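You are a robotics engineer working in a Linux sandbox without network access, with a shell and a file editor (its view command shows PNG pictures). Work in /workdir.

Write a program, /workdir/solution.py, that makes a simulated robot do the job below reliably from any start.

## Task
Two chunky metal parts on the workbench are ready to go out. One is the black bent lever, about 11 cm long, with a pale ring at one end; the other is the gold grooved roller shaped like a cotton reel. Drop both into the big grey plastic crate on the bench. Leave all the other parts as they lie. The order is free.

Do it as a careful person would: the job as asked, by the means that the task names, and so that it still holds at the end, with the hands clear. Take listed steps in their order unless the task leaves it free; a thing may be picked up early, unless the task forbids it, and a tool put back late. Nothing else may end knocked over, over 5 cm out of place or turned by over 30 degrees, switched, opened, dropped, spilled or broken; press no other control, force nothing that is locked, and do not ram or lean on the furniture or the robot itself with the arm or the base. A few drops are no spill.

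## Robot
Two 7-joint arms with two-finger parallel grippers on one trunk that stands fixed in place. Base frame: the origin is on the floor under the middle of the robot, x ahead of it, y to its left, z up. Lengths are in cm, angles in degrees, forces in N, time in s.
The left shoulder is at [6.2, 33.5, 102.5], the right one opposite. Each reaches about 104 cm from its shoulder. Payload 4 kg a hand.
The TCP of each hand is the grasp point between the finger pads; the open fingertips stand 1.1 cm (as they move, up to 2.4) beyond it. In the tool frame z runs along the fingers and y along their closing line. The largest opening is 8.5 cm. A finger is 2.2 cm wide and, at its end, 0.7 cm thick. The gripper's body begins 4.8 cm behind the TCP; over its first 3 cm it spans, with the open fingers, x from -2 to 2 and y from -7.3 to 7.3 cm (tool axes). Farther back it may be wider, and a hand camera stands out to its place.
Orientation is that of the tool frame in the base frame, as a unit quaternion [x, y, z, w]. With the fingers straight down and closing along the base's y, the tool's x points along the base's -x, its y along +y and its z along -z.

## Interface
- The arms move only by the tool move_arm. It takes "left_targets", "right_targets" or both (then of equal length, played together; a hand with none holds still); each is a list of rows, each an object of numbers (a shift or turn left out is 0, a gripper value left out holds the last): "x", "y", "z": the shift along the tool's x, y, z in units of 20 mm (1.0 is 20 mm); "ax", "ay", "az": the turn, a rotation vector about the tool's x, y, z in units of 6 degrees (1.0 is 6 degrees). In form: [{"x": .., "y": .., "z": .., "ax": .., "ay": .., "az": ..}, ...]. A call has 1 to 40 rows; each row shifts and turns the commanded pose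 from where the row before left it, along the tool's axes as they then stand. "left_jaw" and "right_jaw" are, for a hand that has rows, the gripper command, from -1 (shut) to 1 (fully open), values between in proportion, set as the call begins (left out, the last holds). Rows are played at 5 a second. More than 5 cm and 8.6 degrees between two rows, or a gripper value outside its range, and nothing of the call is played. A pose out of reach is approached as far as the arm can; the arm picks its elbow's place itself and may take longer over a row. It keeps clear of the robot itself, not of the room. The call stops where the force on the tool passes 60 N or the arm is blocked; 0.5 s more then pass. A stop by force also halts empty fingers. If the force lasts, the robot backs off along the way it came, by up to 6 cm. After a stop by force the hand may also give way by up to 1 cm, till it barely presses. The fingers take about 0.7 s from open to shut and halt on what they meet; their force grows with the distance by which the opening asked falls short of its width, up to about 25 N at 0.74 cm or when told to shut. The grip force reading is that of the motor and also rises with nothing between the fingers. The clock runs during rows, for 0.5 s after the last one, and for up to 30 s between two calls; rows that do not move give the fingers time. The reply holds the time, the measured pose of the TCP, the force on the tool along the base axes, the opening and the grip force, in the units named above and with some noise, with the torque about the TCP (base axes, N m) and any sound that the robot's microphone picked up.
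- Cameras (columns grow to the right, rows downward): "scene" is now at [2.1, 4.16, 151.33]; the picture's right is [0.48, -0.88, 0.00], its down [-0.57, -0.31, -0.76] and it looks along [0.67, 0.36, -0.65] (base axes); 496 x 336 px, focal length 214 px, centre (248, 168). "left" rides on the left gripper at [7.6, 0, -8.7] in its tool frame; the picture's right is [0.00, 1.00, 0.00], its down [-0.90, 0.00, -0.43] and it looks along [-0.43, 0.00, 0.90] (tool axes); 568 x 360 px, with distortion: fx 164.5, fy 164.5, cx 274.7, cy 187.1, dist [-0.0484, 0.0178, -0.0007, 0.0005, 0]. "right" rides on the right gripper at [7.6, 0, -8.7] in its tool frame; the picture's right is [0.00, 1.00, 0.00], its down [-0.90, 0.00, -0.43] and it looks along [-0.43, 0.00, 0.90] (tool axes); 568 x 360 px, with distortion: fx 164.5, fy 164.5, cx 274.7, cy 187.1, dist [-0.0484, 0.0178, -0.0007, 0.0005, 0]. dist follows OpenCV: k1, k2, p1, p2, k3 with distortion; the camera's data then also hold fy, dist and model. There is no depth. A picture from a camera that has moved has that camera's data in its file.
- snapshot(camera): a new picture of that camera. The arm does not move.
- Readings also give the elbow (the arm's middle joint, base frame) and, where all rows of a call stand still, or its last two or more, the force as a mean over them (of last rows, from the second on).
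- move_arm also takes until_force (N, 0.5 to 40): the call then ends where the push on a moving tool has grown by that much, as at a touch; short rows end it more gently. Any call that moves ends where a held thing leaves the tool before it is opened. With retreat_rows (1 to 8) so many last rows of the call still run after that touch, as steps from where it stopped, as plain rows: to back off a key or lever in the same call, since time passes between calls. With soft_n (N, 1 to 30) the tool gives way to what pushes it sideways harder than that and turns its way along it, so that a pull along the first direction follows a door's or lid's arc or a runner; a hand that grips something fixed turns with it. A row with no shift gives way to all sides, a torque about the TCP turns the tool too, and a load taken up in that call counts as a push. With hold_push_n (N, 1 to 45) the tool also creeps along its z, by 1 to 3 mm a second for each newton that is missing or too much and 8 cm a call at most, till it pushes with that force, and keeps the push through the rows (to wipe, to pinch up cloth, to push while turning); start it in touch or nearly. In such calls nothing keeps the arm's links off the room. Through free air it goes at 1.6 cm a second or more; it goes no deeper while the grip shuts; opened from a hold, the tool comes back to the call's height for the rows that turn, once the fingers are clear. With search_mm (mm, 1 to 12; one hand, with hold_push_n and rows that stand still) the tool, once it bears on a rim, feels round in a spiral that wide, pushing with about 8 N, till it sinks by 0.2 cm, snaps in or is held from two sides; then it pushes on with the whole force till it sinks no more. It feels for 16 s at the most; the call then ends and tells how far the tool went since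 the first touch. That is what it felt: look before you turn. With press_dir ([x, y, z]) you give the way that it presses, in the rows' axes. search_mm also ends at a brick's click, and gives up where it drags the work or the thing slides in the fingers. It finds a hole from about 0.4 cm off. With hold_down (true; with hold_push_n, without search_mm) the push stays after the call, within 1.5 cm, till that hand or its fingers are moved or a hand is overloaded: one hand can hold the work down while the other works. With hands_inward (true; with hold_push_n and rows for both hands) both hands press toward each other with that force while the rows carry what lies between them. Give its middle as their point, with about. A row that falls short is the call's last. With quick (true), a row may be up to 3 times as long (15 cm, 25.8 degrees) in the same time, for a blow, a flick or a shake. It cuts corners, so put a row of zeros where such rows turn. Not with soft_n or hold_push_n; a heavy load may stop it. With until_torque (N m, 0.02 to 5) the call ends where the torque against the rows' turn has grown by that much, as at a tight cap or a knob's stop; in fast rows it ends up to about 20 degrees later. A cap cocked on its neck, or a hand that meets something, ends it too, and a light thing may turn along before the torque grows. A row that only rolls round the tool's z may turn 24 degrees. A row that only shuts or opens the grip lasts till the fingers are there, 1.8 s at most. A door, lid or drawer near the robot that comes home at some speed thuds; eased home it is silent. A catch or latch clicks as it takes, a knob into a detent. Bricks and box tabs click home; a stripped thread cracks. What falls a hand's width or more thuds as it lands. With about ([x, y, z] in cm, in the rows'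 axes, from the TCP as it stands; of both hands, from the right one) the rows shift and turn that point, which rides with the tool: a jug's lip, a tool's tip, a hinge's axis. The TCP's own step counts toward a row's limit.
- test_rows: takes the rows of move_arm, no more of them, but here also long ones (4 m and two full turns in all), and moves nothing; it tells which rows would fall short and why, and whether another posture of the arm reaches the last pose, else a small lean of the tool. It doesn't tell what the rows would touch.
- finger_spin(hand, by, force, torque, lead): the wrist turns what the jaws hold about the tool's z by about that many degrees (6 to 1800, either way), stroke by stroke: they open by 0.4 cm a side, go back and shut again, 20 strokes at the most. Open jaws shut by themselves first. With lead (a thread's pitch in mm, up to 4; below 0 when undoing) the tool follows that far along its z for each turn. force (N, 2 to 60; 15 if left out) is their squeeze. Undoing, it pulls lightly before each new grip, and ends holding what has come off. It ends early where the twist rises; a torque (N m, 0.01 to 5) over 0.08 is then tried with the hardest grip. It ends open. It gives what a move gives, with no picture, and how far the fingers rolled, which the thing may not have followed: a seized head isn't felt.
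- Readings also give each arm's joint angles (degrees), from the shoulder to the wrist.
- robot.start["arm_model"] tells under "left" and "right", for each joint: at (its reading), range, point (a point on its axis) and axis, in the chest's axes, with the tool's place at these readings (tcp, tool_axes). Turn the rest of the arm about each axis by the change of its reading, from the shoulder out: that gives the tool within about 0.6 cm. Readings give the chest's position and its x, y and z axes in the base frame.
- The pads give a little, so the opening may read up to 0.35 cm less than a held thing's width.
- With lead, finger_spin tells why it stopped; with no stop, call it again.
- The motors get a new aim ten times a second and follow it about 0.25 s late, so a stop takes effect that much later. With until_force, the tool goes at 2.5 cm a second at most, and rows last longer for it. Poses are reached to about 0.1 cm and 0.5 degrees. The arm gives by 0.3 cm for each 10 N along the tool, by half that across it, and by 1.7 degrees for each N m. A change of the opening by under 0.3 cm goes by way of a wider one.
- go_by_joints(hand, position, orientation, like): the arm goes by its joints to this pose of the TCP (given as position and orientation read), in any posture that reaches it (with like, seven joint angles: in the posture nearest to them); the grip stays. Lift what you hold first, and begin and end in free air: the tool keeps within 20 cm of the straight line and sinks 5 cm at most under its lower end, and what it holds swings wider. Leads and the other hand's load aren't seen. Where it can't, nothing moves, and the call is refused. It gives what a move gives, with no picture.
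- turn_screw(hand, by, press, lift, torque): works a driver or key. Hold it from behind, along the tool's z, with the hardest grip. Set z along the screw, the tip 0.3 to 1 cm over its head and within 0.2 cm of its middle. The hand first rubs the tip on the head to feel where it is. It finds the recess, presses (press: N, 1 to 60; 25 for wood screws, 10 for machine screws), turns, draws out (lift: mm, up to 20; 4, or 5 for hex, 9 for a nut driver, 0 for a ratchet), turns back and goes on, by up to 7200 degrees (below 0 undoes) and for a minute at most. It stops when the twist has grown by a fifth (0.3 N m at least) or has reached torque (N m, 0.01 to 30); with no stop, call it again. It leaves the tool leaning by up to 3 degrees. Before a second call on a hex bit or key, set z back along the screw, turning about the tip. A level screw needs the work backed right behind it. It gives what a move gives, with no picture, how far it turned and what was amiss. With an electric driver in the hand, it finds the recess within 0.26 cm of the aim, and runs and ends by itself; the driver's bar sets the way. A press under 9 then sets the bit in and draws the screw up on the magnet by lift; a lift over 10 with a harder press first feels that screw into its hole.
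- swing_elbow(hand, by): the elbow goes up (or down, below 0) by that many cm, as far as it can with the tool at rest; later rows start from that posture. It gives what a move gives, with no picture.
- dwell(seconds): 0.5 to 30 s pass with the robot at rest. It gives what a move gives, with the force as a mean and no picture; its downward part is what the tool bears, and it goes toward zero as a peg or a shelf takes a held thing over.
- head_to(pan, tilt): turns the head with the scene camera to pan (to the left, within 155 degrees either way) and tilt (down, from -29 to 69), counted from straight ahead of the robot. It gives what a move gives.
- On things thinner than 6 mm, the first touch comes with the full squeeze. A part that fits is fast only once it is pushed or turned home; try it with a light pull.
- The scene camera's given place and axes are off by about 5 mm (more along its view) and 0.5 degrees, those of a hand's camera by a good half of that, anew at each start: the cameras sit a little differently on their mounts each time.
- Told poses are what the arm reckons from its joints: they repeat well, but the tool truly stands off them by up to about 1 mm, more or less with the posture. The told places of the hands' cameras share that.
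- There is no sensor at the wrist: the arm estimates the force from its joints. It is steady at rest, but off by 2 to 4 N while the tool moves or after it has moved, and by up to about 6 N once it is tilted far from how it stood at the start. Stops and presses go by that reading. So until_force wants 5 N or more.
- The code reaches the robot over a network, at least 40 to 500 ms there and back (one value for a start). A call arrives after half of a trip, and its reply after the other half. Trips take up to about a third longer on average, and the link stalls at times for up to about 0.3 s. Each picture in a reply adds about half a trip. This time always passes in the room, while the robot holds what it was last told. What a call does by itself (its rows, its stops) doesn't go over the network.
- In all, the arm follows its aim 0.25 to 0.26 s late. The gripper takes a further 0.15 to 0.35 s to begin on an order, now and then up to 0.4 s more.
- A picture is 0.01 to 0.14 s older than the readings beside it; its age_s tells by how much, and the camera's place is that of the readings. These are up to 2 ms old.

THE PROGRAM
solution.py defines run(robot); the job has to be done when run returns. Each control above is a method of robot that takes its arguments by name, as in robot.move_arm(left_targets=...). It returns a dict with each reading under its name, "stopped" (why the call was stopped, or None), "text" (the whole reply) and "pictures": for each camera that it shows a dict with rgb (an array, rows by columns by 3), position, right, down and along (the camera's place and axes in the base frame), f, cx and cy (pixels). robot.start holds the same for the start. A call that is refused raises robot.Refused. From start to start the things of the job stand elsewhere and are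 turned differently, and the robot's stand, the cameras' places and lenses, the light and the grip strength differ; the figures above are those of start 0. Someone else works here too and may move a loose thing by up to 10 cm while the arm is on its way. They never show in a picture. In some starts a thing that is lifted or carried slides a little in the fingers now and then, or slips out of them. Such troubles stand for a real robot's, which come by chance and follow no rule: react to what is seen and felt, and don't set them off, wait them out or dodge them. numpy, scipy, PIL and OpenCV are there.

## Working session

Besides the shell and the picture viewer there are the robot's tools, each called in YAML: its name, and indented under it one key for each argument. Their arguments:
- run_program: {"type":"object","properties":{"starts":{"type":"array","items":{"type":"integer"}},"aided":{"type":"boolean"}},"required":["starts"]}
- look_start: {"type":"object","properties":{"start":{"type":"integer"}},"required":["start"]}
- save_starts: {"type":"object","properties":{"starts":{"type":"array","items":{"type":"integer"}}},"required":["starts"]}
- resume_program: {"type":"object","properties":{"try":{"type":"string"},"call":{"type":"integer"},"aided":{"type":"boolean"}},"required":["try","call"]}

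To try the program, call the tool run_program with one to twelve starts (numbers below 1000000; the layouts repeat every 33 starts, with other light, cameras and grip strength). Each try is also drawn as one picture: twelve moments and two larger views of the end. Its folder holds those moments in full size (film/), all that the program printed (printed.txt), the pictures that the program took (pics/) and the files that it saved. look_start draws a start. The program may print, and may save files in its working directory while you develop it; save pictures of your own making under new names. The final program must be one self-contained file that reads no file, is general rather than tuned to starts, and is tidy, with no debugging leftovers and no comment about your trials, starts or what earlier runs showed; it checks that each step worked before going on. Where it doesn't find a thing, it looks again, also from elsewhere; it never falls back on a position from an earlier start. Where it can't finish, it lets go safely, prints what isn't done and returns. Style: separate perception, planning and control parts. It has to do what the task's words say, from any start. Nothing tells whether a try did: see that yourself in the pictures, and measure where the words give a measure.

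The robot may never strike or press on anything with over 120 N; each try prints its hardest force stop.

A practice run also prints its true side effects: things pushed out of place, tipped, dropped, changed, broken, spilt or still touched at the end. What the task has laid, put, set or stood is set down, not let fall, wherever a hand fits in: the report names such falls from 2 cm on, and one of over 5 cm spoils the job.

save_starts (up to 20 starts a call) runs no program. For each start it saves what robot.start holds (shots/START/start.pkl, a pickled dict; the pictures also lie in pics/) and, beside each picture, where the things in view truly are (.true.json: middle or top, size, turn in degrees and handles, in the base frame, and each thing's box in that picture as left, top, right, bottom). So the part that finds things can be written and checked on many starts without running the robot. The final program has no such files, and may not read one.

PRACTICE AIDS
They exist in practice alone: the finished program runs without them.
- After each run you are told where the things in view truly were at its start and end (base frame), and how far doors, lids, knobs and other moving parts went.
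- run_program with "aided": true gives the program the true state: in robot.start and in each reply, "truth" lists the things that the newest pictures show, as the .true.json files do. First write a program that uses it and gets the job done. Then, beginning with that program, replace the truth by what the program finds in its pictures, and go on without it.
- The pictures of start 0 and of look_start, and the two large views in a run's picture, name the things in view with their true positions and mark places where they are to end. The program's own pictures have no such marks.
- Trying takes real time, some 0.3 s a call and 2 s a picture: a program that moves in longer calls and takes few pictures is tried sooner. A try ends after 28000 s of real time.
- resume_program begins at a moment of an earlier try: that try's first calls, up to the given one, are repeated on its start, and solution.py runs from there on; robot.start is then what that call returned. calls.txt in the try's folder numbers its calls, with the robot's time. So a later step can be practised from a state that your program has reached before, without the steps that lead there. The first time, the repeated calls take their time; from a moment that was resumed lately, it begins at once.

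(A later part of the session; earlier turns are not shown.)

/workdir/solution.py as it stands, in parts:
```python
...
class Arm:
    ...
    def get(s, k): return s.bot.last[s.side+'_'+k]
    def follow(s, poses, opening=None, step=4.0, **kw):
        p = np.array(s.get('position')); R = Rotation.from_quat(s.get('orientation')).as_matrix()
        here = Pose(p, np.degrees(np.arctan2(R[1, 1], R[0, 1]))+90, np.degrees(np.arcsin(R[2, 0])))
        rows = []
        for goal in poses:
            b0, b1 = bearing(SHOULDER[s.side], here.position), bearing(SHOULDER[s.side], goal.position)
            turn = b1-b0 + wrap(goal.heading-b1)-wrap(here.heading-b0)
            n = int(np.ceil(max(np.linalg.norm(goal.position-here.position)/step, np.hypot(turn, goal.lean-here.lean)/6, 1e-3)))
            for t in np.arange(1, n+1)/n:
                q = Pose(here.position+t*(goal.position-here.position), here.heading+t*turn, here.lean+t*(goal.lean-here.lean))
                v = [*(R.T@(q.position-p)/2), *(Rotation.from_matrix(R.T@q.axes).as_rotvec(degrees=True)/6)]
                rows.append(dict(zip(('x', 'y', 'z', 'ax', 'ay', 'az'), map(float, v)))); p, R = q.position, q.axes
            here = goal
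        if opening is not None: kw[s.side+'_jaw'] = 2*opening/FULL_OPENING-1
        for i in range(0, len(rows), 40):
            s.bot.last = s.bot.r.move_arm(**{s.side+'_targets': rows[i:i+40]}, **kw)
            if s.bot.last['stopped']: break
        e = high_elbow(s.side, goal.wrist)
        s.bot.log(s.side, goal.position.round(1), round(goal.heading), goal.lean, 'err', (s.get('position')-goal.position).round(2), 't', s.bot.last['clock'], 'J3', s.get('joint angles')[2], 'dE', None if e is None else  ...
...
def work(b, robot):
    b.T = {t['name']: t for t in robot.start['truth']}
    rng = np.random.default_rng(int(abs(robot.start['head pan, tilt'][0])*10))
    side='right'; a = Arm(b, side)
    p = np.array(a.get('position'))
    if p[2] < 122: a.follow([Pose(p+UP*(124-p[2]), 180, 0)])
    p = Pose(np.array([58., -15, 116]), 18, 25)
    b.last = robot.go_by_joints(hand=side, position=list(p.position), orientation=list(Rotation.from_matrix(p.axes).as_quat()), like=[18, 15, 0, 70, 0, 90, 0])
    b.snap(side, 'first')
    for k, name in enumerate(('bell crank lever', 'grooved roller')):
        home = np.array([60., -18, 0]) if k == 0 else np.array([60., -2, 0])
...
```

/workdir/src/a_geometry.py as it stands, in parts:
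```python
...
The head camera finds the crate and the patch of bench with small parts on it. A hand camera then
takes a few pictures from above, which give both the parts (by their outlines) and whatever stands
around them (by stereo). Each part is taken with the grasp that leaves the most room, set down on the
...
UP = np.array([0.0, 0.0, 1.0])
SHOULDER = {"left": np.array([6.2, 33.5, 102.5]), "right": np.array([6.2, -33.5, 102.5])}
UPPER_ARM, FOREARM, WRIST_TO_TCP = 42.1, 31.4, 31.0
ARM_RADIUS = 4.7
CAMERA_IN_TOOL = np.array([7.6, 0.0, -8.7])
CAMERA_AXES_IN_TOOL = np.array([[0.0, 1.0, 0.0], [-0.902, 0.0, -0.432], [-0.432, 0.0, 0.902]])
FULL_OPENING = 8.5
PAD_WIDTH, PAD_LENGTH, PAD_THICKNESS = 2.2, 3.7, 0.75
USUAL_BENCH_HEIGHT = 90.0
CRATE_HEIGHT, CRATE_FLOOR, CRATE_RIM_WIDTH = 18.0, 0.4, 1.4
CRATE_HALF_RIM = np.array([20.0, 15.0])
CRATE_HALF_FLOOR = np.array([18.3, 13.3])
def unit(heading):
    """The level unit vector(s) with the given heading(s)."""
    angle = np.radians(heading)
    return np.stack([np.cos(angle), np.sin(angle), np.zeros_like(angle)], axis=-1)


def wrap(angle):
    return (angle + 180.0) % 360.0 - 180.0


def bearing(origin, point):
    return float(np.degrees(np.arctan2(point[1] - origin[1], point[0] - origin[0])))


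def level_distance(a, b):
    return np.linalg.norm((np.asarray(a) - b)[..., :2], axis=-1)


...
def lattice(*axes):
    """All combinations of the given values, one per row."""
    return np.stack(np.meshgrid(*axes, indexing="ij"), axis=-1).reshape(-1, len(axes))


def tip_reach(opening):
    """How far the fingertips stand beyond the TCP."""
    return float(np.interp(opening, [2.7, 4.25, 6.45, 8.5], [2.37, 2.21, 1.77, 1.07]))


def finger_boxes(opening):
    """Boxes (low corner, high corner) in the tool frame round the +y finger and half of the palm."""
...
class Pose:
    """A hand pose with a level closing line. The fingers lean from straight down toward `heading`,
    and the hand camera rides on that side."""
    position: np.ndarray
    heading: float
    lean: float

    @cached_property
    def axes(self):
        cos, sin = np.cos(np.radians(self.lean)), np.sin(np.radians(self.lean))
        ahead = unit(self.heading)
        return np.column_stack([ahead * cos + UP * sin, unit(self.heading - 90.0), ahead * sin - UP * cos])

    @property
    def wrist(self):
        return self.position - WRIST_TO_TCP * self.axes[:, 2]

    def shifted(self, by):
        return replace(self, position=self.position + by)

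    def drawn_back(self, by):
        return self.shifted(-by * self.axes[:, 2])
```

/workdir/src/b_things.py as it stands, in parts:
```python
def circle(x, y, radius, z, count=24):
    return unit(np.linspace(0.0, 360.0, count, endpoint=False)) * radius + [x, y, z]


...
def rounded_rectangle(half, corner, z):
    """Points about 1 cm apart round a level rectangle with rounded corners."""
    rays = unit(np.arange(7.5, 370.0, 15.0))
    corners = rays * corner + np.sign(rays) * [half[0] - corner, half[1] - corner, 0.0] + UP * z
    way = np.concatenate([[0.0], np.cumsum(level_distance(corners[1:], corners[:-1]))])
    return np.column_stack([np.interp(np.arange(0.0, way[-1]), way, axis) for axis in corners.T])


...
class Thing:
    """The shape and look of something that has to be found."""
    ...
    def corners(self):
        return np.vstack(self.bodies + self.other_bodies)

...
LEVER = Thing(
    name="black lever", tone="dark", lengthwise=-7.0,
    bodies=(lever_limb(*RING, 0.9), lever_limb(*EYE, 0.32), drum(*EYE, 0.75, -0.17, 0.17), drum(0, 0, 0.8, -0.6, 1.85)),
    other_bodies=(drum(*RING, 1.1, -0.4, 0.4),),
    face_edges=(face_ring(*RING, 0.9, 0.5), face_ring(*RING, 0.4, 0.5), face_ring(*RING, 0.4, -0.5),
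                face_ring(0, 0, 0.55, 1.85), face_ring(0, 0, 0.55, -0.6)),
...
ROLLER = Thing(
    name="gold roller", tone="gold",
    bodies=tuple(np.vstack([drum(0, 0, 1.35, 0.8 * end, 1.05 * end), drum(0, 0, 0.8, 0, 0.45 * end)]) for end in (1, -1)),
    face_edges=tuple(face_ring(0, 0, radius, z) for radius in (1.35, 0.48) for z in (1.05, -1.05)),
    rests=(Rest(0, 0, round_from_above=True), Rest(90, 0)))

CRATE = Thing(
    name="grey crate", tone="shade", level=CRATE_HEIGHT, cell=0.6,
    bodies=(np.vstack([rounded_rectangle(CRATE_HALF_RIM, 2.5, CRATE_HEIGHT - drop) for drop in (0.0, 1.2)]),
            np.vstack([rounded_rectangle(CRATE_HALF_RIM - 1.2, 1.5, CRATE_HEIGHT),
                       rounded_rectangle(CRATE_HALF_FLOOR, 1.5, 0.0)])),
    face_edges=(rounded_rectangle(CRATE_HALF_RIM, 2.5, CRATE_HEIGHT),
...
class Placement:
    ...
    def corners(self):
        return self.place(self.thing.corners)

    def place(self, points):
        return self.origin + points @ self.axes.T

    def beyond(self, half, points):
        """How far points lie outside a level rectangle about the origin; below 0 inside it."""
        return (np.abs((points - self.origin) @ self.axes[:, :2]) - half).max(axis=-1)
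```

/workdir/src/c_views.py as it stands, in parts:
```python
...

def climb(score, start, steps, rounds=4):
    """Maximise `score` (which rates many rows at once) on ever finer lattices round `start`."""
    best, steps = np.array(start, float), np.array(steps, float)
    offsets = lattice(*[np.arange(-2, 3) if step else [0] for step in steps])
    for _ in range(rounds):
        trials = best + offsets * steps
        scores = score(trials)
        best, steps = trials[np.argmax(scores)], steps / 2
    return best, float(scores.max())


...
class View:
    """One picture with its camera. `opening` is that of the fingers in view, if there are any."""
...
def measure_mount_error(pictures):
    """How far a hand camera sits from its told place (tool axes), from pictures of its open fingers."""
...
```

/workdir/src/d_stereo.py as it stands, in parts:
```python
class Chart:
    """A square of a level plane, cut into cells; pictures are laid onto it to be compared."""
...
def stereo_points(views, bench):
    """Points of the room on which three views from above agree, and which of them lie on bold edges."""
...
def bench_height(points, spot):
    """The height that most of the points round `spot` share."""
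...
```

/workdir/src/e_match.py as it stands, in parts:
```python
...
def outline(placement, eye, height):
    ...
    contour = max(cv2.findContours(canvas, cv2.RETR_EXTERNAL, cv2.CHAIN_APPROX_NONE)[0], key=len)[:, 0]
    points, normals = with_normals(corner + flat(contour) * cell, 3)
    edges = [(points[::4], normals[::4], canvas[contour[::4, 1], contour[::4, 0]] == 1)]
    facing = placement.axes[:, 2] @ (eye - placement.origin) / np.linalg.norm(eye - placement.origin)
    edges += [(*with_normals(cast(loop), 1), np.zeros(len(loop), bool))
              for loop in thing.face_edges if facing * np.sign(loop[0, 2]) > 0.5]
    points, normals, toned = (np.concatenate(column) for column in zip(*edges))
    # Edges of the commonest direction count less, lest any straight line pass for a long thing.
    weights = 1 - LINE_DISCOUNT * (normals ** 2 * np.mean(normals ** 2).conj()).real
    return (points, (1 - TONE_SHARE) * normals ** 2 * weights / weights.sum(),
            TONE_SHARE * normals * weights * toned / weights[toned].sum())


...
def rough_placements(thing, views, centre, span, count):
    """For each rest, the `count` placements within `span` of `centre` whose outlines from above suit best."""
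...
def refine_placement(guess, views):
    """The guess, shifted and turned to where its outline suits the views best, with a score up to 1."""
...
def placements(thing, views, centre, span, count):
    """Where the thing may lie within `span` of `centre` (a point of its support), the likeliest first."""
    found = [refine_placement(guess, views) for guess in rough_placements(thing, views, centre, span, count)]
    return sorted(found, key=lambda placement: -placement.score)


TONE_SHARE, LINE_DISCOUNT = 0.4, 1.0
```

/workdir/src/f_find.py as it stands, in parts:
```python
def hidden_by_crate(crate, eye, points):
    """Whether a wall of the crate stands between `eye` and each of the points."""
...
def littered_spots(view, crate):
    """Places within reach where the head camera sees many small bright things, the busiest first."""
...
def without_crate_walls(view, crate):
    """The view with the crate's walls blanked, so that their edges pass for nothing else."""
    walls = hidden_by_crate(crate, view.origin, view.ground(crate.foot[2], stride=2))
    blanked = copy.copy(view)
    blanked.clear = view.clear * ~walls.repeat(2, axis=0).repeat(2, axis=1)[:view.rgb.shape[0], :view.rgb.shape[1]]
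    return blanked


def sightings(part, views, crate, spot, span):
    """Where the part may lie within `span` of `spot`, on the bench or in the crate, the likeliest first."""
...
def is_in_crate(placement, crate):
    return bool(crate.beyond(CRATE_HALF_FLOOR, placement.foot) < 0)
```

```bash
cd /workdir && cat > src/g_plan.py <<'E'
# ======================================================================================================
# Planning
# ======================================================================================================

SURVEY_ALTITUDE, SURVEY_STANDOFF, SURVEY_BASELINE = 32.0, 12.0, 6.0
TRAVEL_ALTITUDE = CRATE_HEIGHT + 9.0
PINCH_HEIGHT, PINCH_PLAY = 1.2, 1.4
SMALL_PART_HEIGHT = 3.3


def high_elbow(side, wrist):
    """The highest place of the elbow with the wrist there, or None if the wrist is out of easy reach."""
    line = wrist - SHOULDER[side]
    span = np.linalg.norm(line)
    if not 30.0 < span < UPPER_ARM + FOREARM - 1.2:
        return None
    line = line / span
    along = (UPPER_ARM ** 2 - FOREARM ** 2 + span ** 2) / (2 * span)
    across = UP - line * line[2]
    return SHOULDER[side] + along * line + np.sqrt(UPPER_ARM ** 2 - along ** 2) * across / np.linalg.norm(across)


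def reachable(side, pose):
    elbow = high_elbow(side, pose.wrist)
    return elbow is not None and (pose.wrist - elbow) @ pose.axes[:, 2] / FOREARM > np.cos(np.radians(MAX_WRIST_BEND))


def park_pose(side):
    """High up beside the robot, out of the head camera's view and of the other arm's way."""
    heading = 50.0 if side == "left" else -50.0
    return Pose(SHOULDER[side] + unit(heading) * 38.0 + UP * 26.0, heading, 25.0)


def pinch_pose(foot, heading, lean):
    """The pose in which the shut pads just touch the support and are centred on a small thing over `foot`."""
    tilt = np.radians(max(lean, 0.1))
    behind = PINCH_HEIGHT * np.tan(tilt)
    ahead = min(PINCH_HEIGHT / np.tan(tilt), PAD_WIDTH / np.cos(tilt) - behind)
    lowest_corner = Pose(foot - unit(heading) * (ahead - behind) / 2, heading, lean)
    return lowest_corner.shifted(lowest_corner.axes @ [PAD_WIDTH / 2, 0.0, -tip_reach(0.0)])


def way_out(pose):
    """The two poses by which the hand leaves a pinch pose, and in reverse comes to it."""
    lifted = pose.shifted(UP * 1.5)
    return [lifted, lifted.drawn_back(5.0)]


def hand_gap(pose, opening, points):
    """The least distance of the points from the hand or the space between its fingers; below 0 inside."""
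    boxes = np.concatenate([finger_boxes(opening), [CAMERA_BOX]])
    boxes[:, 0, 1] = -boxes[:, 1, 1]
    local = ((points - pose.position) @ pose.axes)[:, None]
    outside = np.maximum(boxes[:, 0] - local, local - boxes[:, 1])
    return (np.linalg.norm(outside.clip(0), axis=2) + outside.max(axis=2).clip(None, 0)).min(initial=np.inf)


def cheapest(options, further_cost):
    """Of (cost, option) pairs, the option that costs least once `further_cost` is added; None if all fail."""
    best, least = None, np.inf
    for cost, option in sorted(options, key=lambda pair: pair[0]):
        if cost >= least:
            break
        cost += further_cost(option)
        if cost < least:
            best, least = option, cost
    return best


class Room:
    """What the arms keep clear of: the crate, and a column under each of the points seen over the bench."""

    def __init__(self, crate, points):
        self.crate, self.bench = crate, crate.foot[2]
        at_wall = np.abs(crate.beyond(CRATE_HALF_RIM, points) + 2.0) < 3.5
        tops = points[(points[:, 2] > self.bench + 0.55) & ~at_wall & (crate.beyond(CRATE_HALF_RIM, points) > 0)]
        tops = tops[np.argsort(-tops[:, 2])]
        tops = tops[np.unique(np.rint(tops[:, :2] / 0.4), axis=0, return_index=True)[1]]
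        is_small = tops[:, 2] < self.bench + SMALL_PART_HEIGHT
        walls = [crate.place(rounded_rectangle(CRATE_HALF_FLOOR + share * (CRATE_HALF_RIM - CRATE_HALF_FLOOR), 2.0,
                                               share * CRATE_HEIGHT)) for share in np.linspace(0, 1, 13)]
        walls.append(crate.place(CRATE.face_edges[1]))
        self.small = cKDTree(self.columns(tops[is_small]))
        self.tall = cKDTree(np.vstack([self.columns(tops[~is_small]), *walls]))

    def columns(self, tops):
        points = (tops[:, None] - UP * np.arange(0.0, 25.0)[:, None]).reshape(-1, 3)
        return points[points[:, 2] > self.bench]

    def hover(self, side, pose):
        """The pose drawn back to where the hand and what it holds clear the crate's rim."""
        rise = max(self.bench + TRAVEL_ALTITUDE - pose.position[2], 0.0)
        pose = pose.drawn_back(rise / np.cos(np.radians(pose.lean)))
        leans = (replace(pose, lean=lean) for lean in np.arange(pose.lean, 76.0, 2.0))
        return next((leant for leant in leans if reachable(side, leant)), pose)

    def crowding(self, side, poses, opening):
        """A cost for how close hand and arm come to things in these poses; infinite for a tall thing hit."""
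        tall_gap = small_gap = np.inf
        for pose in poses:
            if not reachable(side, pose):
                return np.inf
            elbow, palm = high_elbow(side, pose.wrist), pose.drawn_back(5.0).position
            links = np.vstack([np.linspace(SHOULDER[side], elbow, 15), np.linspace(elbow, pose.wrist, 12),
                               np.linspace(pose.wrist, pose.drawn_back(11.0).position, 8)])
            tall, small = (tree.data[tree.query_ball_point(palm, 15.0)] for tree in (self.tall, self.small))
            link_gap = self.tall.query(links, distance_upper_bound=12.0)[0].min() - ARM_RADIUS
            tall_gap = min(tall_gap, link_gap - 1.0, hand_gap(pose, opening, tall))
            small_gap = min(small_gap, hand_gap(pose, opening, small))
            if tall_gap < 0.2:
                return np.inf
        return 20.0 * max(1 - tall_gap / 4.5, 0) ** 3 + 1.5 * max(1 - small_gap / 0.8, 0) ** 2


class Search:
    """A map of how likely a part is to lie at each place, which fruitless looks wear down."""

    def __init__(self, leads):
        self.chart = Chart(leads[0], 100, 2.0)
        self.chance = sum(0.1 ** min(rank, 1) * np.exp(-level_distance(self.chart.points, lead) / 9.0)
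                          for rank, lead in enumerate(leads))

    def best_spot(self):
        smooth = ndimage.gaussian_filter(self.chance, 2.0)
        return self.chart.points[np.unravel_index(smooth.argmax(), smooth.shape)]

    def rule_out(self, spot, views):
        self.chance[level_distance(self.chart.points, spot) < 8.0] *= 0.3
        for view in views:
            # Straight under the camera the lamps glare on the metal; far off it is too small to be known.
            clarity = np.interp(level_distance(self.chart.points, view.origin), [4, 10, 28, 40], [0.1, 0.6, 0.6, 0])
            self.chance *= 1 - clarity * self.chart.seen(view)


def plan_survey(room, spot, busy_side, spent_eyes):
    """An arm and three poses from which its camera sees `spot` obliquely, away from the spent viewpoints."""
    options = []
    for side, turn, rise, standoff in itertools.product(SHOULDER, range(-75, 76, 25), (0.0, 6.0), (1.0, 1.5, 2.0)):
        heading = bearing(SHOULDER[side], spot) + turn
        eye = spot - unit(heading) * SURVEY_STANDOFF * standoff + UP * (SURVEY_ALTITUDE + rise)
        staleness = sum(4.0 * max(1 - level_distance(eye, spent) / 12.0, 0) for spent in spent_eyes)
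        cost = abs(turn) / 75 + rise / 6 + 2 * standoff + 1.5 * (busy_side not in (None, side)) + staleness
        for aside in (90.0, -90.0):
            eyes = [eye - unit(heading) * SURVEY_BASELINE, eye, eye + unit(heading + aside) * SURVEY_BASELINE]
            blocked = np.mean([hidden_by_crate(room.crate, each, circle(*spot[:2], 4.0, spot[2], 6)) for each in eyes])
            for lean in range(28, 58, 4):
                to_tcp = -Pose(eye, heading, lean).axes @ CAMERA_IN_TOOL
                poses = [Pose(each + to_tcp, heading, lean) for each in eyes]
                options.append((cost + lean / 15 + 10 * blocked, (side, poses)))
    return cheapest(options, lambda option: room.crowding(*option, FULL_OPENING))


@dataclass(frozen=True, eq=False)
class Grasp:
    side: str
    pose: Pose
    width: float
    placement: Placement

    @property
    def opening(self):
        return self.width + PINCH_PLAY


def pinches(placement):
    """Ways to take a part between the pads: a cost, the point under their middle, the heading, the width."""
    part = placement.thing
    lengthwise = bearing((0, 0), placement.axes @ unit(part.lengthwise))
    for turn, slide in itertools.product(range(0, 360, 10), (0.0, 1.0, -1.0) if part.radius > 3 else (0.0,)):
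        heading = lengthwise + turn
        skew = 0.0 if placement.rest.round_from_above else wrap(2 * turn) / 2
        along, across = unit([heading, heading + 90.0]) @ (placement.corners - placement.foot).T
        across = across[np.abs(along - slide) < PAD_WIDTH / 2 + 0.2]
        foot = placement.foot + unit(heading) * slide + unit(heading + 90.0) * (across.min() + across.max()) / 2
        if np.ptp(across) < 6.0:
            yield (skew * part.radius / 70) ** 2 + slide ** 2, foot, heading, np.ptp(across)


def plan_grasp(room, placement, busy_side, failed):
    """The grasp that best combines a square grip, an easy posture and room round the hand."""
    options = []
    for (cost, foot, heading, width), side in itertools.product(pinches(placement), SHOULDER):
        turn = abs(wrap(heading - bearing(SHOULDER[side], foot)))
        if turn > 110:
            continue
        repeats = sum(level_distance(foot, earlier.placement.foot) < 2 and abs(wrap(heading - earlier.pose.heading)) < 15
                      for earlier in failed)
        cost += (turn / 80) ** 2 + 0.8 * (side != busy_side) + 3.0 * repeats
        options += [(cost + ((lean - 10) / 22) ** 2, Grasp(side, pinch_pose(foot, heading, lean), width, placement))
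                    for lean in range(0, 64, 3)]

    def crowding(grasp):
        lifted, look = way_out(grasp.pose)
        poses = [grasp.pose, lifted, look, room.hover(grasp.side, look)]
        return room.crowding(grasp.side, poses, grasp.opening)

    return cheapest(options, crowding)


def plan_release(room, grasp, stowed):
    """The pose in which the held part stands on the crate's floor, clear of the walls and of `stowed`."""
    part, options = grasp.placement.thing, []
    for foot in room.crate.place(lattice(np.arange(-10.0, 11.0, 2.5), (-3.0, 0.0, 3.0), [CRATE_FLOOR])):
        if any(level_distance(other.corners, foot).min() < max(part.radius + 2.0, 6.0) for other in stowed):
            continue
        for turn, lean in itertools.product(range(-60, 61, 20), range(0, 55, 5)):
            heading = bearing(SHOULDER[grasp.side], foot) + turn
            cost = (abs(lean - grasp.pose.lean) * part.radius / 60 + abs(turn) / 90
                    + level_distance(foot, grasp.pose.position) / 40)
            options.append((cost, pinch_pose(foot, heading, lean)))

    def crowding(pose):
        over = pose.shifted(UP * part.radius)
        poses = [pose, over, over.drawn_back(8.0), room.hover(grasp.side, over)]
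        return room.crowding(grasp.side, poses, grasp.opening + 1.0)

    return cheapest(options, crowding)


E
cat > src/h_control.py <<'E'
# ======================================================================================================
# Control
# ======================================================================================================

ATTEMPTS, LOOKS_PER_SEARCH = 7, 9
TOUCH_FORCE = 6.0
FIRM_WIDTH = 1.2


class Setback(Exception):
    """A step did not work; the hand has to back out and look again."""


class Arm:
    """One arm with its gripper and camera."""

    def __init__(self, robot, side):
        self.robot, self.side, self.readings = robot, side, robot.start
        self.mount_error = np.zeros(3)

    def read(self, name):
        return np.asarray(self.readings[f"{self.side}_{name}"], float)

    @property
    def axes(self):
        return Rotation.from_quat(self.read("orientation")).as_matrix()

    @property
    def pose(self):
        return Pose(self.read("position"), bearing((0, 0), self.axes[:, 1]) + 90.0, np.degrees(np.arcsin(self.axes[2, 0])))

    @property
    def opening(self):
        return float(self.read("opening"))

    def play(self, rows, opening=None, **guards):
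        if opening is not None:
            guards[f"{self.side}_jaw"] = float(np.clip(2 * opening / FULL_OPENING - 1, -1, 1))
        self.readings = self.robot.move_arm(**{f"{self.side}_targets": rows}, **guards)
        return self.readings["stopped"]

    def rows_through(self, poses, step):
        """Rows that lead straight from pose to pose; the camera never swings round by the shoulder's side."""
        here, position, axes, rows = self.pose, self.read("position"), self.axes, []
        for goal in poses:
            start, end = (bearing(SHOULDER[self.side], pose.position) for pose in (here, goal))
            turn = end - start + wrap(goal.heading - end) - wrap(here.heading - start)
            shift, tilt = goal.position - here.position, goal.lean - here.lean
            count = int(max(np.linalg.norm(shift) / step, np.hypot(turn, tilt) / 5.5)) + 1
            for share in np.arange(1, count + 1) / count:
                pose = Pose(here.position + share * shift, here.heading + share * turn, here.lean + share * tilt)
                rotation = Rotation.from_matrix(axes.T @ pose.axes).as_rotvec(degrees=True)
                values = [*(axes.T @ (pose.position - position) / 2.0), *(rotation / 6.0)]
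                rows.append(dict(zip(("x", "y", "z", "ax", "ay", "az"), map(float, values))))
                position, axes = pose.position, pose.axes
            here = goal
        return rows

    def follow(self, poses, opening=None, step=4.0):
        """Move through free air, and make sure of arriving."""
        rows = self.rows_through(poses, step)
        for first in range(0, len(rows), 40):
            stopped = self.play(rows[first:first + 40], opening)
            if stopped:
                raise Setback(stopped)
        if np.linalg.norm(self.pose.position - poses[-1].position) > 1.5:
            raise Setback("the arm fell short")

    def touch_down(self, pose):
        """Sink to just under `pose` or to the first touch, ease off, and tell how high over `pose` that was."""
        self.play(self.rows_through([pose.shifted(-UP * 0.8)], 0.4)[:40], until_force=TOUCH_FORCE)
        height = self.pose.position[2] - pose.position[2]
        self.follow([pose.shifted(UP * (height + 0.25))])
        return height

    def set_opening(self, opening):
        self.play([{}], opening)

    def raise_elbow(self):
        """Bring the elbow up to where the planning takes it to be."""
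        wanted = high_elbow(self.side, self.pose.wrist)
        if wanted is not None and wanted[2] - self.read("elbow")[2] > 1.0:
            self.readings = self.robot.swing_elbow(hand=self.side, by=float(wanted[2] - self.read("elbow")[2] + 2.0))

    def picture(self):
        return self.robot.snapshot(camera=self.side)["pictures"][self.side]

    def look(self):
        return View(self.picture(), self.opening, self.mount_error)

    def get_ready(self):
        """Rise, swing out to the parking place, and measure how the camera sits on the hand."""
        park = park_pose(self.side)
        self.follow([self.pose.shifted(UP * max(park.position[2] - 4.0 - self.pose.position[2], 0.0))], FULL_OPENING)
        first = self.picture()
        try:
            self.readings = self.robot.go_by_joints(hand=self.side, position=park.position.tolist(), like=PARK_POSTURE,
                                                    orientation=Rotation.from_matrix(park.axes).as_quat().tolist())
        except self.robot.Refused:
            self.follow([park])
        self.mount_error = measure_mount_error([first, self.picture()])


@dataclass(eq=False)
class Survey:
    """Three views of a spot, and the points that they show."""
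    spot: np.ndarray
    views: list
    points: np.ndarray
    up_to_date: bool = True


class Job:
    """Finds the parts, stows them in the crate one by one, and keeps track of what has been seen."""

    def __init__(self, robot):
        self.robot = robot
        self.arms = {side: Arm(robot, side) for side in SHOULDER}
        self.busy_side = None
        self.crate = None
        self.surveys = []
        self.leads = {}         # part -> places to look for it, the likeliest first
        self.haunts = {part: [] for part in PARTS}      # part -> where it has been found so far
        self.stowed = {}        # part -> where it was seen to lie in the crate
        self.failed_grasps = []

    # ---- moving about

    def room(self, apart_from=None):
        """The room as the last two surveys showed it, without the part that is to be taken."""
        points = np.vstack([np.empty((0, 3))] + [survey.points for survey in self.surveys[-2:]])
        for part in {apart_from, *self.stowed} - {None}:
            for placement in self.haunts[part]:
                points = points[~belongs_to(placement, points)]
        return Room(self.crate, points)

    def rise(self):
        arm = self.arms[self.busy_side]
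        arm.follow([hover(arm.side, arm.pose, self.crate)])

    def park(self):
        if self.busy_side is not None:
            self.rise()
            self.arms[self.busy_side].follow([park_pose(self.busy_side)], FULL_OPENING)
            self.busy_side = None

    def travel(self, side, pose, opening=None):
        """Bring a hand over `pose`, above the crate's rim all the way, with the other arm out of the way."""
        if side != self.busy_side:
            self.park()
        self.busy_side, arm = side, self.arms[side]
        self.rise()
        arm.follow([hover(side, pose, self.crate)], opening)
        arm.raise_elbow()
        return arm

    # ---- looking

    def find_crate(self, bench):
        """Turn the head till it sees the crate, and give that view."""
        pan, seen = self.robot.start["head pan, tilt"][0], []
        for turn in (0, -30, 30, -60, 60, -100, 100):
            self.robot.head_to(pan=float(np.clip(pan + turn, -150, 150)), tilt=45)
            view = View(self.robot.snapshot(camera="scene")["pictures"]["scene"])
            guesses = rough_placements(CRATE, [view], unit(pan + turn) * 55.0 + UP * bench, 65.0, 3)
            seen += [(refine_placement(guess, [view]), view) for guess in guesses]
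            crate, view = max(seen, key=lambda pair: pair[0].score)
            if crate.score > CRATE_SCORE:
                self.crate = crate
                return view
        raise Setback("the crate is nowhere to be seen")

    def survey(self, spot, spent=()):
        """An up-to-date survey of the spot from another viewpoint than the spent ones; None if out of reach."""
        last = self.surveys[-1] if self.surveys else None
        if last and last.up_to_date and last not in spent and level_distance(last.spot, spot) < 13.0:
            return last
        spot = np.array([*spot[:2], self.crate.foot[2]])
        plan = plan_survey(self.room(), spot, self.busy_side, [survey.views[0].origin for survey in spent])
        if plan is None:
            return None
        side, poses = plan
        arm, views = self.travel(side, poses[0], FULL_OPENING), []
        for pose in poses:
            arm.follow([pose])
            views.append(without_crate_walls(arm.look(), self.crate))
        views = [views[1], views[0], views[2]]
        points, bold = stereo_points(views, spot[2])
        if not self.surveys:
            self.crate = replace(self.crate, foot=np.array([*self.crate.foot[:2], bench_height(points, spot)]))
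        self.surveys.append(Survey(spot, views, points[bold]))
        return self.surveys[-1]

    def look_round(self):
        """Find the crate, and for each part the places where it is worth looking closely."""
        spots = littered_spots(self.find_crate(USUAL_BENCH_HEIGHT), self.crate) + [self.crate.foot]
        survey = next(filter(None, map(self.survey, spots)), None)
        for part in PARTS:
            found = survey and self.recognise(part, survey)
            self.leads[part] = [found.foot] + spots if found else spots

    def recognise(self, part, survey):
        """The part's placement in the survey, or None. A middling match that was there all along is a look-alike."""
        for found in sightings(part, survey.views, self.crate, survey.spot, 30.0):
            if found.score < FAIR_SCORE:
                break
            if (found.score > SURE_SCORE or is_in_crate(found, self.crate)
                    or any(level_distance(found.foot, earlier.foot) < 2.5 for earlier in self.haunts[part])
                    or refine_placement(found, self.surveys[0].views).score < found.score - 0.25):
                return found
        return None

    def find(self, part):
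        """Look for the part till one survey is sure of it or two from different sides agree."""
        search, spent, doubtful = Search(self.leads[part]), [], []
        spot = self.leads[part][0]
        for _ in range(LOOKS_PER_SEARCH):
            survey = self.survey(spot, spent)
            found = survey and self.recognise(part, survey)
            if found:
                well_placed = level_distance(found.foot, survey.spot) < 15.0 or is_in_crate(found, self.crate)
                seen_twice = any(level_distance(found.foot, other.foot) < 1.5 for other in doubtful)
                if well_placed and (found.score > SURE_SCORE or seen_twice):
                    self.haunts[part].append(found)
                    self.leads[part] = [found.foot]
                    return found
                doubtful.append(found)
            spent += [survey] if survey else []
            search.rule_out(spot, survey.views if survey else [])
            spot = found.foot if found else search.best_spot()
        return None

    # ---- handling

    def check_place(self, arm, placement):
        """How far the part lies from where it was found, as seen from close by; it must not have moved away."""
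        now = refine_placement(placement, [arm.look()])
        if now.score > STILL_THERE_SCORE and level_distance(now.foot, placement.foot) < 0.9:
            return (now.foot - placement.foot) * (now.score > FAIR_SCORE)
        if any(level_distance(placement.foot, earlier.foot) < 0.6 for earlier in self.haunts[placement.thing][:-1]):
            return np.zeros(3)  # found there twice, so it is only the glare that hides it now
        raise Setback("it is no longer where it was")

    def pick(self, grasp):
        """Take the part and lift it clear of its neighbours."""
        look = way_out(grasp.pose)[1]
        arm = self.travel(grasp.side, look, grasp.opening)
        self.surveys[-1].up_to_date = False
        arm.follow([look])
        shift = self.check_place(arm, grasp.placement)
        pose = grasp.pose.shifted(shift)
        lifted, look = way_out(pose)
        try:
            arm.play(arm.rows_through([lifted], 0.5), until_force=TOUCH_FORCE)
            if np.linalg.norm(arm.pose.position - lifted.position) > 0.5 or arm.touch_down(pose) > 0.4:
                self.failed_grasps.append(grasp)
                raise Setback("the fingers met something on the way down")
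            self.check_place(arm, replace(grasp.placement, foot=grasp.placement.foot + shift))
            arm.set_opening(0.0)
            if not FIRM_WIDTH < arm.opening < grasp.width + 0.5:
                self.failed_grasps.append(grasp)
                raise Setback("the fingers did not close on it")
            arm.follow([lifted, look], step=1.5)
            if arm.opening < FIRM_WIDTH:
                raise Setback("it slid in the fingers")
        except Setback:
            self.let_go(arm, pose, grasp.opening)
            raise

    def let_go(self, arm, pose, opening):
        """Back out of a grasp at `pose`, first putting down whatever is still between the fingers."""
        if 0.15 < arm.opening < opening - 0.4:
            if np.linalg.norm(arm.pose.position - pose.position) > 1.0:
                arm.follow([pose.shifted(UP * 2.5)], step=1.5)
                arm.touch_down(pose)
            arm.set_opening(opening)
        arm.follow(way_out(arm.pose), step=2.0)

    def carry(self, grasp):
        """Bring the held part over the crate, and give the pose in which it will stand on the floor."""
        arm, part = self.arms[grasp.side], grasp.placement.thing
        for _ in range(3):
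            pose = plan_release(self.room(), grasp, self.stowed.values())
            if pose is None:
                break
            self.travel(grasp.side, pose.shifted(UP * part.radius))
            seen = refine_placement(self.crate, [arm.look()])
            if seen.score < STILL_THERE_SCORE:
                seen = placements(CRATE, [arm.look()], self.crate.foot, 15.0, 3)[0]
            moved = level_distance(seen.corners, self.crate.corners).max()
            if seen.score > STILL_THERE_SCORE:
                self.crate = seen
            if moved < 2.0:
                return pose
        raise Setback("there is no clear way into the crate")

    def put(self, grasp):
        """Set the held part down on the crate's floor and take the hand out."""
        arm, part = self.arms[grasp.side], grasp.placement.thing
        try:
            pose = self.carry(grasp)
            arm.follow([pose.shifted(UP * part.radius)], step=3.0)
            arm.touch_down(pose)
        except Setback:
            self.leads[part] = [np.array([*arm.pose.position[:2], self.crate.foot[2]]), grasp.placement.foot]
            if arm.opening > 0.15:
                self.travel(grasp.side, way_out(grasp.pose)[1]).follow([way_out(grasp.pose)[1]])
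                self.let_go(arm, grasp.pose, grasp.opening)
                self.leads[part].reverse()
            raise
        self.leads[part] = [np.array([*pose.position[:2], self.crate.foot[2]]), grasp.placement.foot]
        arm.set_opening(grasp.opening + 1.0)
        arm.follow(way_out(arm.pose), step=2.0)

    def stow(self, part):
        """Work on the part till it is seen to lie in the crate, or till it is no use."""
        self.stowed.pop(part, None)
        for attempt in range(ATTEMPTS + 1):
            try:
                found = self.find(part)
                if found and is_in_crate(found, self.crate):
                    self.stowed[part] = found
                if not found or part in self.stowed or attempt == ATTEMPTS:
                    return
                grasp = plan_grasp(self.room(apart_from=part), found, self.busy_side, self.failed_grasps)
                if grasp is None:
                    self.survey(found.foot, self.surveys[-3:])
                    raise Setback("no grasp leaves the hand enough room")
                self.pick(grasp)
                self.put(grasp)
            except (Setback, self.robot.Refused) as setback:
                print(f"The {part.name}: {setback}. Looking again.")

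    def do(self):
        for arm in self.arms.values():
            arm.get_ready()
        self.look_round()
        # The second round checks each part once more, and gives one that failed another chance.
        for part in PARTS + PARTS[::-1]:
            self.stow(part)


def run(robot):
    job = Job(robot)
    for stage in (job.do, job.park):
        try:
            stage()
        except (Setback, robot.Refused) as setback:
            print(f"Stopped: {setback}.")
    for part in PARTS:
        print(f"The {part.name} is in the crate." if part in job.stowed else f"Not done: the {part.name} was not seen in the crate.")
E
python - <<'E'
s=open('src/g_plan.py').read()
a=s.index('    def hover(self'); b=s.index('    def crowding(self')
s=s[:a]+s[b:]
s=s.replace('''def pinch_pose(''','''def hover(side, pose, crate):
    """The pose drawn back to where the hand and what it holds clear the crate's rim."""
    rise = max(crate.foot[2] + TRAVEL_ALTITUDE - pose.position[2], 0.0)
    pose = pose.drawn_back(rise / np.cos(np.radians(pose.lean)))
    leans = (replace(pose, lean=lean) for lean in np.arange(pose.lean, 76.0, 2.0))
    return next((leant for leant in leans if reachable(side, leant)), pose)


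def pinch_pose(''',1)
s=s.replace('room.hover(grasp.side, look)','hover(grasp.side, look, room.crate)').replace('room.hover(grasp.side, over)','hover(grasp.side, over, room.crate)')
s=s.replace('''        at_wall = np.abs(crate.beyond(CRATE_HALF_RIM, points) + 2.0) < 3.5
        tops = points[(points[:, 2] > self.bench + 0.55) & ~at_wall & (crate.beyond(CRATE_HALF_RIM, points) > 0)]
''','''        tops = points[(points[:, 2] > self.bench + 0.55) & (crate.beyond(CRATE_HALF_RIM, points) > 1.5)]
''')
open('src/g_plan.py','w').write(s)
s=open('src/a_geometry.py').read()
s=s.replace('ARM_RADIUS = 4.7\n','ARM_RADIUS, MAX_WRIST_BEND = 4.7, 110.0\nPARK_POSTURE = [-50.0, -5.0, 0.0, 70.0, 0.0, 90.0, 0.0]\n')
s=s.replace('FULL_OPENING = 8.5','CAMERA_BOX = np.array([[0.0, 0.0, -13.0], [10.0, 3.0, -7.0]])\nFULL_OPENING = 8.5')
open('src/a_geometry.py','w').write(s)
s=open('src/b_things.py').read()
s=s.replace('CRATE = Thing(','PARTS = (LEVER, ROLLER)\n\nCRATE = Thing(')
open('src/b_things.py','w').write(s)
s=open('src/e_match.py').read()
s=s.replace('TONE_SHARE, LINE_DISCOUNT = 0.4, 1.0\n','').replace('LINE_DISCOUNT * ','')
open('src/e_match.py','w').write(s)
s=open('src/c_views.py').read()
s=s.replace('def climb(','''TONE_SHARE = 0.4            # of a match's score; the rest is for the direction of its edges
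SURE_SCORE, FAIR_SCORE, STILL_THERE_SCORE, CRATE_SCORE = 0.7, 0.42, 0.28, 0.5


def climb(''',1)
open('src/c_views.py','w').write(s)
s=open('src/f_find.py').read()
s+='''def belongs_to(placement, points):
    """Which of the stereo points lie on the placed part."""
    close = cKDTree(placement.corners[:, :2]).query(points[:, :2], distance_upper_bound=0.9)[0] < 0.9
    return close & (points[:, 2] < placement.corners[:, 2].max() + 2.0)


'''
open('src/f_find.py','w').write(s)
E
cat > dev/wrap.py <<'E'


# ---- development harness
import pickle as _pk, time as _tm
_run=run
def run(robot):
    f=open('log.txt','w'); shots=[]; st={'t':0}
    def log(*a): print(f"{st['t']:6.1f}",*a,file=f,flush=True)
    def show(x):
        if isinstance(x,Placement): return f"<{x.thing.name} {x.foot.round(2).tolist()} yaw {x.yaw:.0f} r{x.rest.roll} s{x.score:.2f}>"
        if isinstance(x,Pose): return f"<{x.position.round(1).tolist()} h{wrap(x.heading):.0f} l{x.lean:.0f}>"
        if isinstance(x,Grasp): return f"<{x.side} {show(x.pose)} w{x.width:.2f}>"
        if isinstance(x,Thing): return x.name
        if isinstance(x,Survey): return f"<survey {x.spot.round(1).tolist()} {len(x.points)}>"
        if isinstance(x,(list,tuple)): return '['+', '.join(show(y) for y in x[:3])+']'
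        if isinstance(x,np.ndarray): return str(x.round(2).tolist())
        if isinstance(x,float): return f"{x:.2f}"
        return str(x)
    def trace(owner,name):
        fn=owner[name] if isinstance(owner,dict) else getattr(owner,name)
        def g(*a,**k):
            t=_tm.process_time()
            try: r=fn(*a,**k)
            except Exception as e: log(name,'RAISED',e); raise
            log(name,'->',show(r),f"({_tm.process_time()-t:.1f}s)")
            if name=='plan_grasp' and r:
                room=a[0]; log('   gaps tall %.2f small %.2f'%(hand_gap(r.pose,r.opening,room.tall.data),hand_gap(r.pose,r.opening,room.small.data)),'crowd %.2f'%room.crowding(r.side,[r.pose],r.opening))
            return r
        owner.__setitem__(name,g) if isinstance(owner,dict) else setattr(owner,name,g)
        return owner,name,fn
    saved=[trace(globals(),n) for n in ('plan_survey','plan_grasp','plan_release','sightings','littered_spots','bench_height','measure_mount_error')]
    saved+=[trace(Job,n) for n in ('find','check_place','carry','pick','put')]+[trace(Arm,'touch_down')]
    rp=refine_placement
    def rp2(g,v):
        r=rp(g,v)
        if len(v)==1: log('   refine',show(r))
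        return r
    globals()['refine_placement']=rp2
    class R:
        start=robot.start; Refused=robot.Refused; last=robot.start
        def __getattr__(s,n):
            def call(**k):
                r=getattr(robot,n)(**k)
                if n=='snapshot':
                    c=k['camera']; shots.append(dict(tag=str(len(shots)),cam=c,pic=r['pictures'][c],last={a:b for a,b in s.last.items() if a not in('pictures','truth')},truth=r.get('truth',[]))); log('snap',len(shots)-1,c)
                else:
                    s.last=r; st['t']=r['clock']; sd=k.get('hand') or ('left' if 'left_targets' in k else 'right')
                    log('  ',n,sd,np.round(r[sd+'_position'],1).tolist(),'open',r[sd+'_opening'],'F',np.round(r[sd+'_contact_force']).tolist(),'J',np.round(r[sd+'_joint angles']).astype(int).tolist(),r['stopped'] or '',[v for a,v in r.items() if 'sound' in a or 'hear' in a] or '')
                return r
            return call
    try: _run(R())
    finally:
        _pk.dump(shots,open('shots.pkl','wb')); globals()['refine_placement']=rp
        for o,n,fn in saved: o.__setitem__(n,fn) if isinstance(o,dict) else setattr(o,n,fn)
E
cat src/*.py dev/wrap.py > solution.py && python -c "import solution" && wc solution.py
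```

```text
 1209  6504 58535 solution.py
```

run_program:
  starts: [66,71]

```text
start 66: the program ran to its end; ended at 414 s after 252 calls; force stops 0; side effects: none; picture: runs/009_start66/film.png
truly, at the start (base frame, cm): bell crank lever middle [77.1, -2.1, 91.1], turned -90.0 degrees; spares box top [54.0, 29.0, 90.4], turned -90.0 degrees; grooved roller middle [63.7, -8.7, 91.0], turned 125.0 degrees; grey tote middle [54.0, 29.0, 99.0], turned -90.0 degrees
truly, at the end (base frame, cm): bell crank lever middle [55.4, 27.2, 91.5], turned -37.0 degrees; spares box top [54.0, 29.0, 90.4], turned -90.0 degrees; grooved roller middle [108.0, -4.2, 91.0], turned -24.0 degrees; vice tommy bar middle [34.0, 75.0, 94.0], slid to 0.0 (shut -6.6, open 4.6); vice screw middle [34.3, 76.0, 94.0], turned to 0.0 degrees (shut -2700.0, open 4140.0); vice jaw middle [41.9, 76.0, 95.3], slid to 0.0 (shut -3.0, open 4.6); steel mounting plate middle [50.0, 56.0, 90.4], turned -90.0 degrees
truly, parts that move: vice tommy bar slides from -66 (shut) to 46 (open) mm: 0 at the start, 0 to 0 on the way, 0 at the end; vice screw turns from -2700 (shut) to 4140 (open) degrees: 0 at the start, 0 to 0 on the way, 0 at the end; vice jaw slides from -30 (shut) to 46 (open) mm: 0 at the start, 0 to 0 on the way, 0 at the end; blue coil spring end slides from 0 (shut) to 34 (open) mm: -0 at the start, -0 to -0 on the way, -0 at the end; gold coil spring end slides from 0 (shut) to 39 (open) mm: -0 at the start, -0 to -0 on the way, -0 at the end; press ram slides from 0 (shut) to 68 (open) mm: -0 at the start, -0 to -0 on the way, -0 at the end; press lever turns from 0 (shut) to 150 (open) degrees: -0 at the start, -0 to -0 on the way, -0 at the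 end
The gold roller: it is no longer where it was. Looking again.
The gold roller: stopped in row 1 (right hand): the held thing left the tool; the commanded pose is now the measured one. Looking again.
The gold roller: the arm fell short. Looking again.
The gold roller: the arm fell short. Looking again.
The gold roller: the arm fell short. Looking again.
The gold roller: the arm fell short. Looking again.
The gold roller: the arm fell short. Looking again.
The gold roller: the arm fell short. Looking again.
The gold roller: the arm fell short. Looking again.
The gold roller: the arm fell short. Looking again.
The black lever is in the crate.
Not done: the gold roller was not seen in the crate.

start 71: the program ran to its end; ended at 161 s after 84 calls; force stops 0; side effects: none; picture: runs/009_start71/film.png
truly, at the start (base frame, cm): bell crank lever middle [77.1, 2.9, 91.1], turned -90.0 degrees; spares box top [54.0, 34.0, 90.4], turned -90.0 degrees; grooved roller middle [93.0, -6.4, 91.0], turned 14.0 degrees; grey tote middle [54.0, 34.0, 99.0], turned -90.0 degrees
truly, at the end (base frame, cm): bell crank lever middle [58.6, 27.5, 91.5], turned -92.0 degrees; grooved roller middle [56.7, 38.6, 91.4], turned 47.0 degrees; vice tommy bar middle [34.0, 80.0, 94.0], slid to 0.0 (shut -6.6, open 4.6); vice screw middle [34.3, 81.0, 94.0], turned to 0.0 degrees (shut -2700.0, open 4140.0); vice jaw middle [41.9, 81.0, 95.3], slid to 0.0 (shut -3.0, open 4.6); steel mounting plate middle [50.0, 61.0, 90.4], turned -90.0 degrees
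truly, parts that move: vice tommy bar slides from -66 (shut) to 46 (open) mm: 0 at the start, 0 to 0 on the way, 0 at the end; vice screw turns from -2700 (shut) to 4140 (open) degrees: 0 at the start, 0 to 0 on the way, 0 at the end; vice jaw slides from -30 (shut) to 46 (open) mm: 0 at the start, 0 to 0 on the way, 0 at the end; gold coil spring end slides from 0 (shut) to 39 (open) mm: -0 at the start, -0 to -0 on the way, -0 at the end; press ram slides from 0 (shut) to 68 (open) mm: -0 at the start, -0 to -0 on the way, -0 at the end; press lever turns from 0 (shut) to 150 (open) degrees: -0 at the start, -0 to -0 on the way, -0 at the end; blue coil spring end slides from 0 (shut) to 34 (open) mm: -0 at the start, -0 to -0 on the way, -0 at the end; gauge power button slides from 0 (shut) to 3 (open) mm: -0 at the start, -0 to -0 on the way, -0 at the end
The black lever is in the crate.
The gold roller is in the crate.
```

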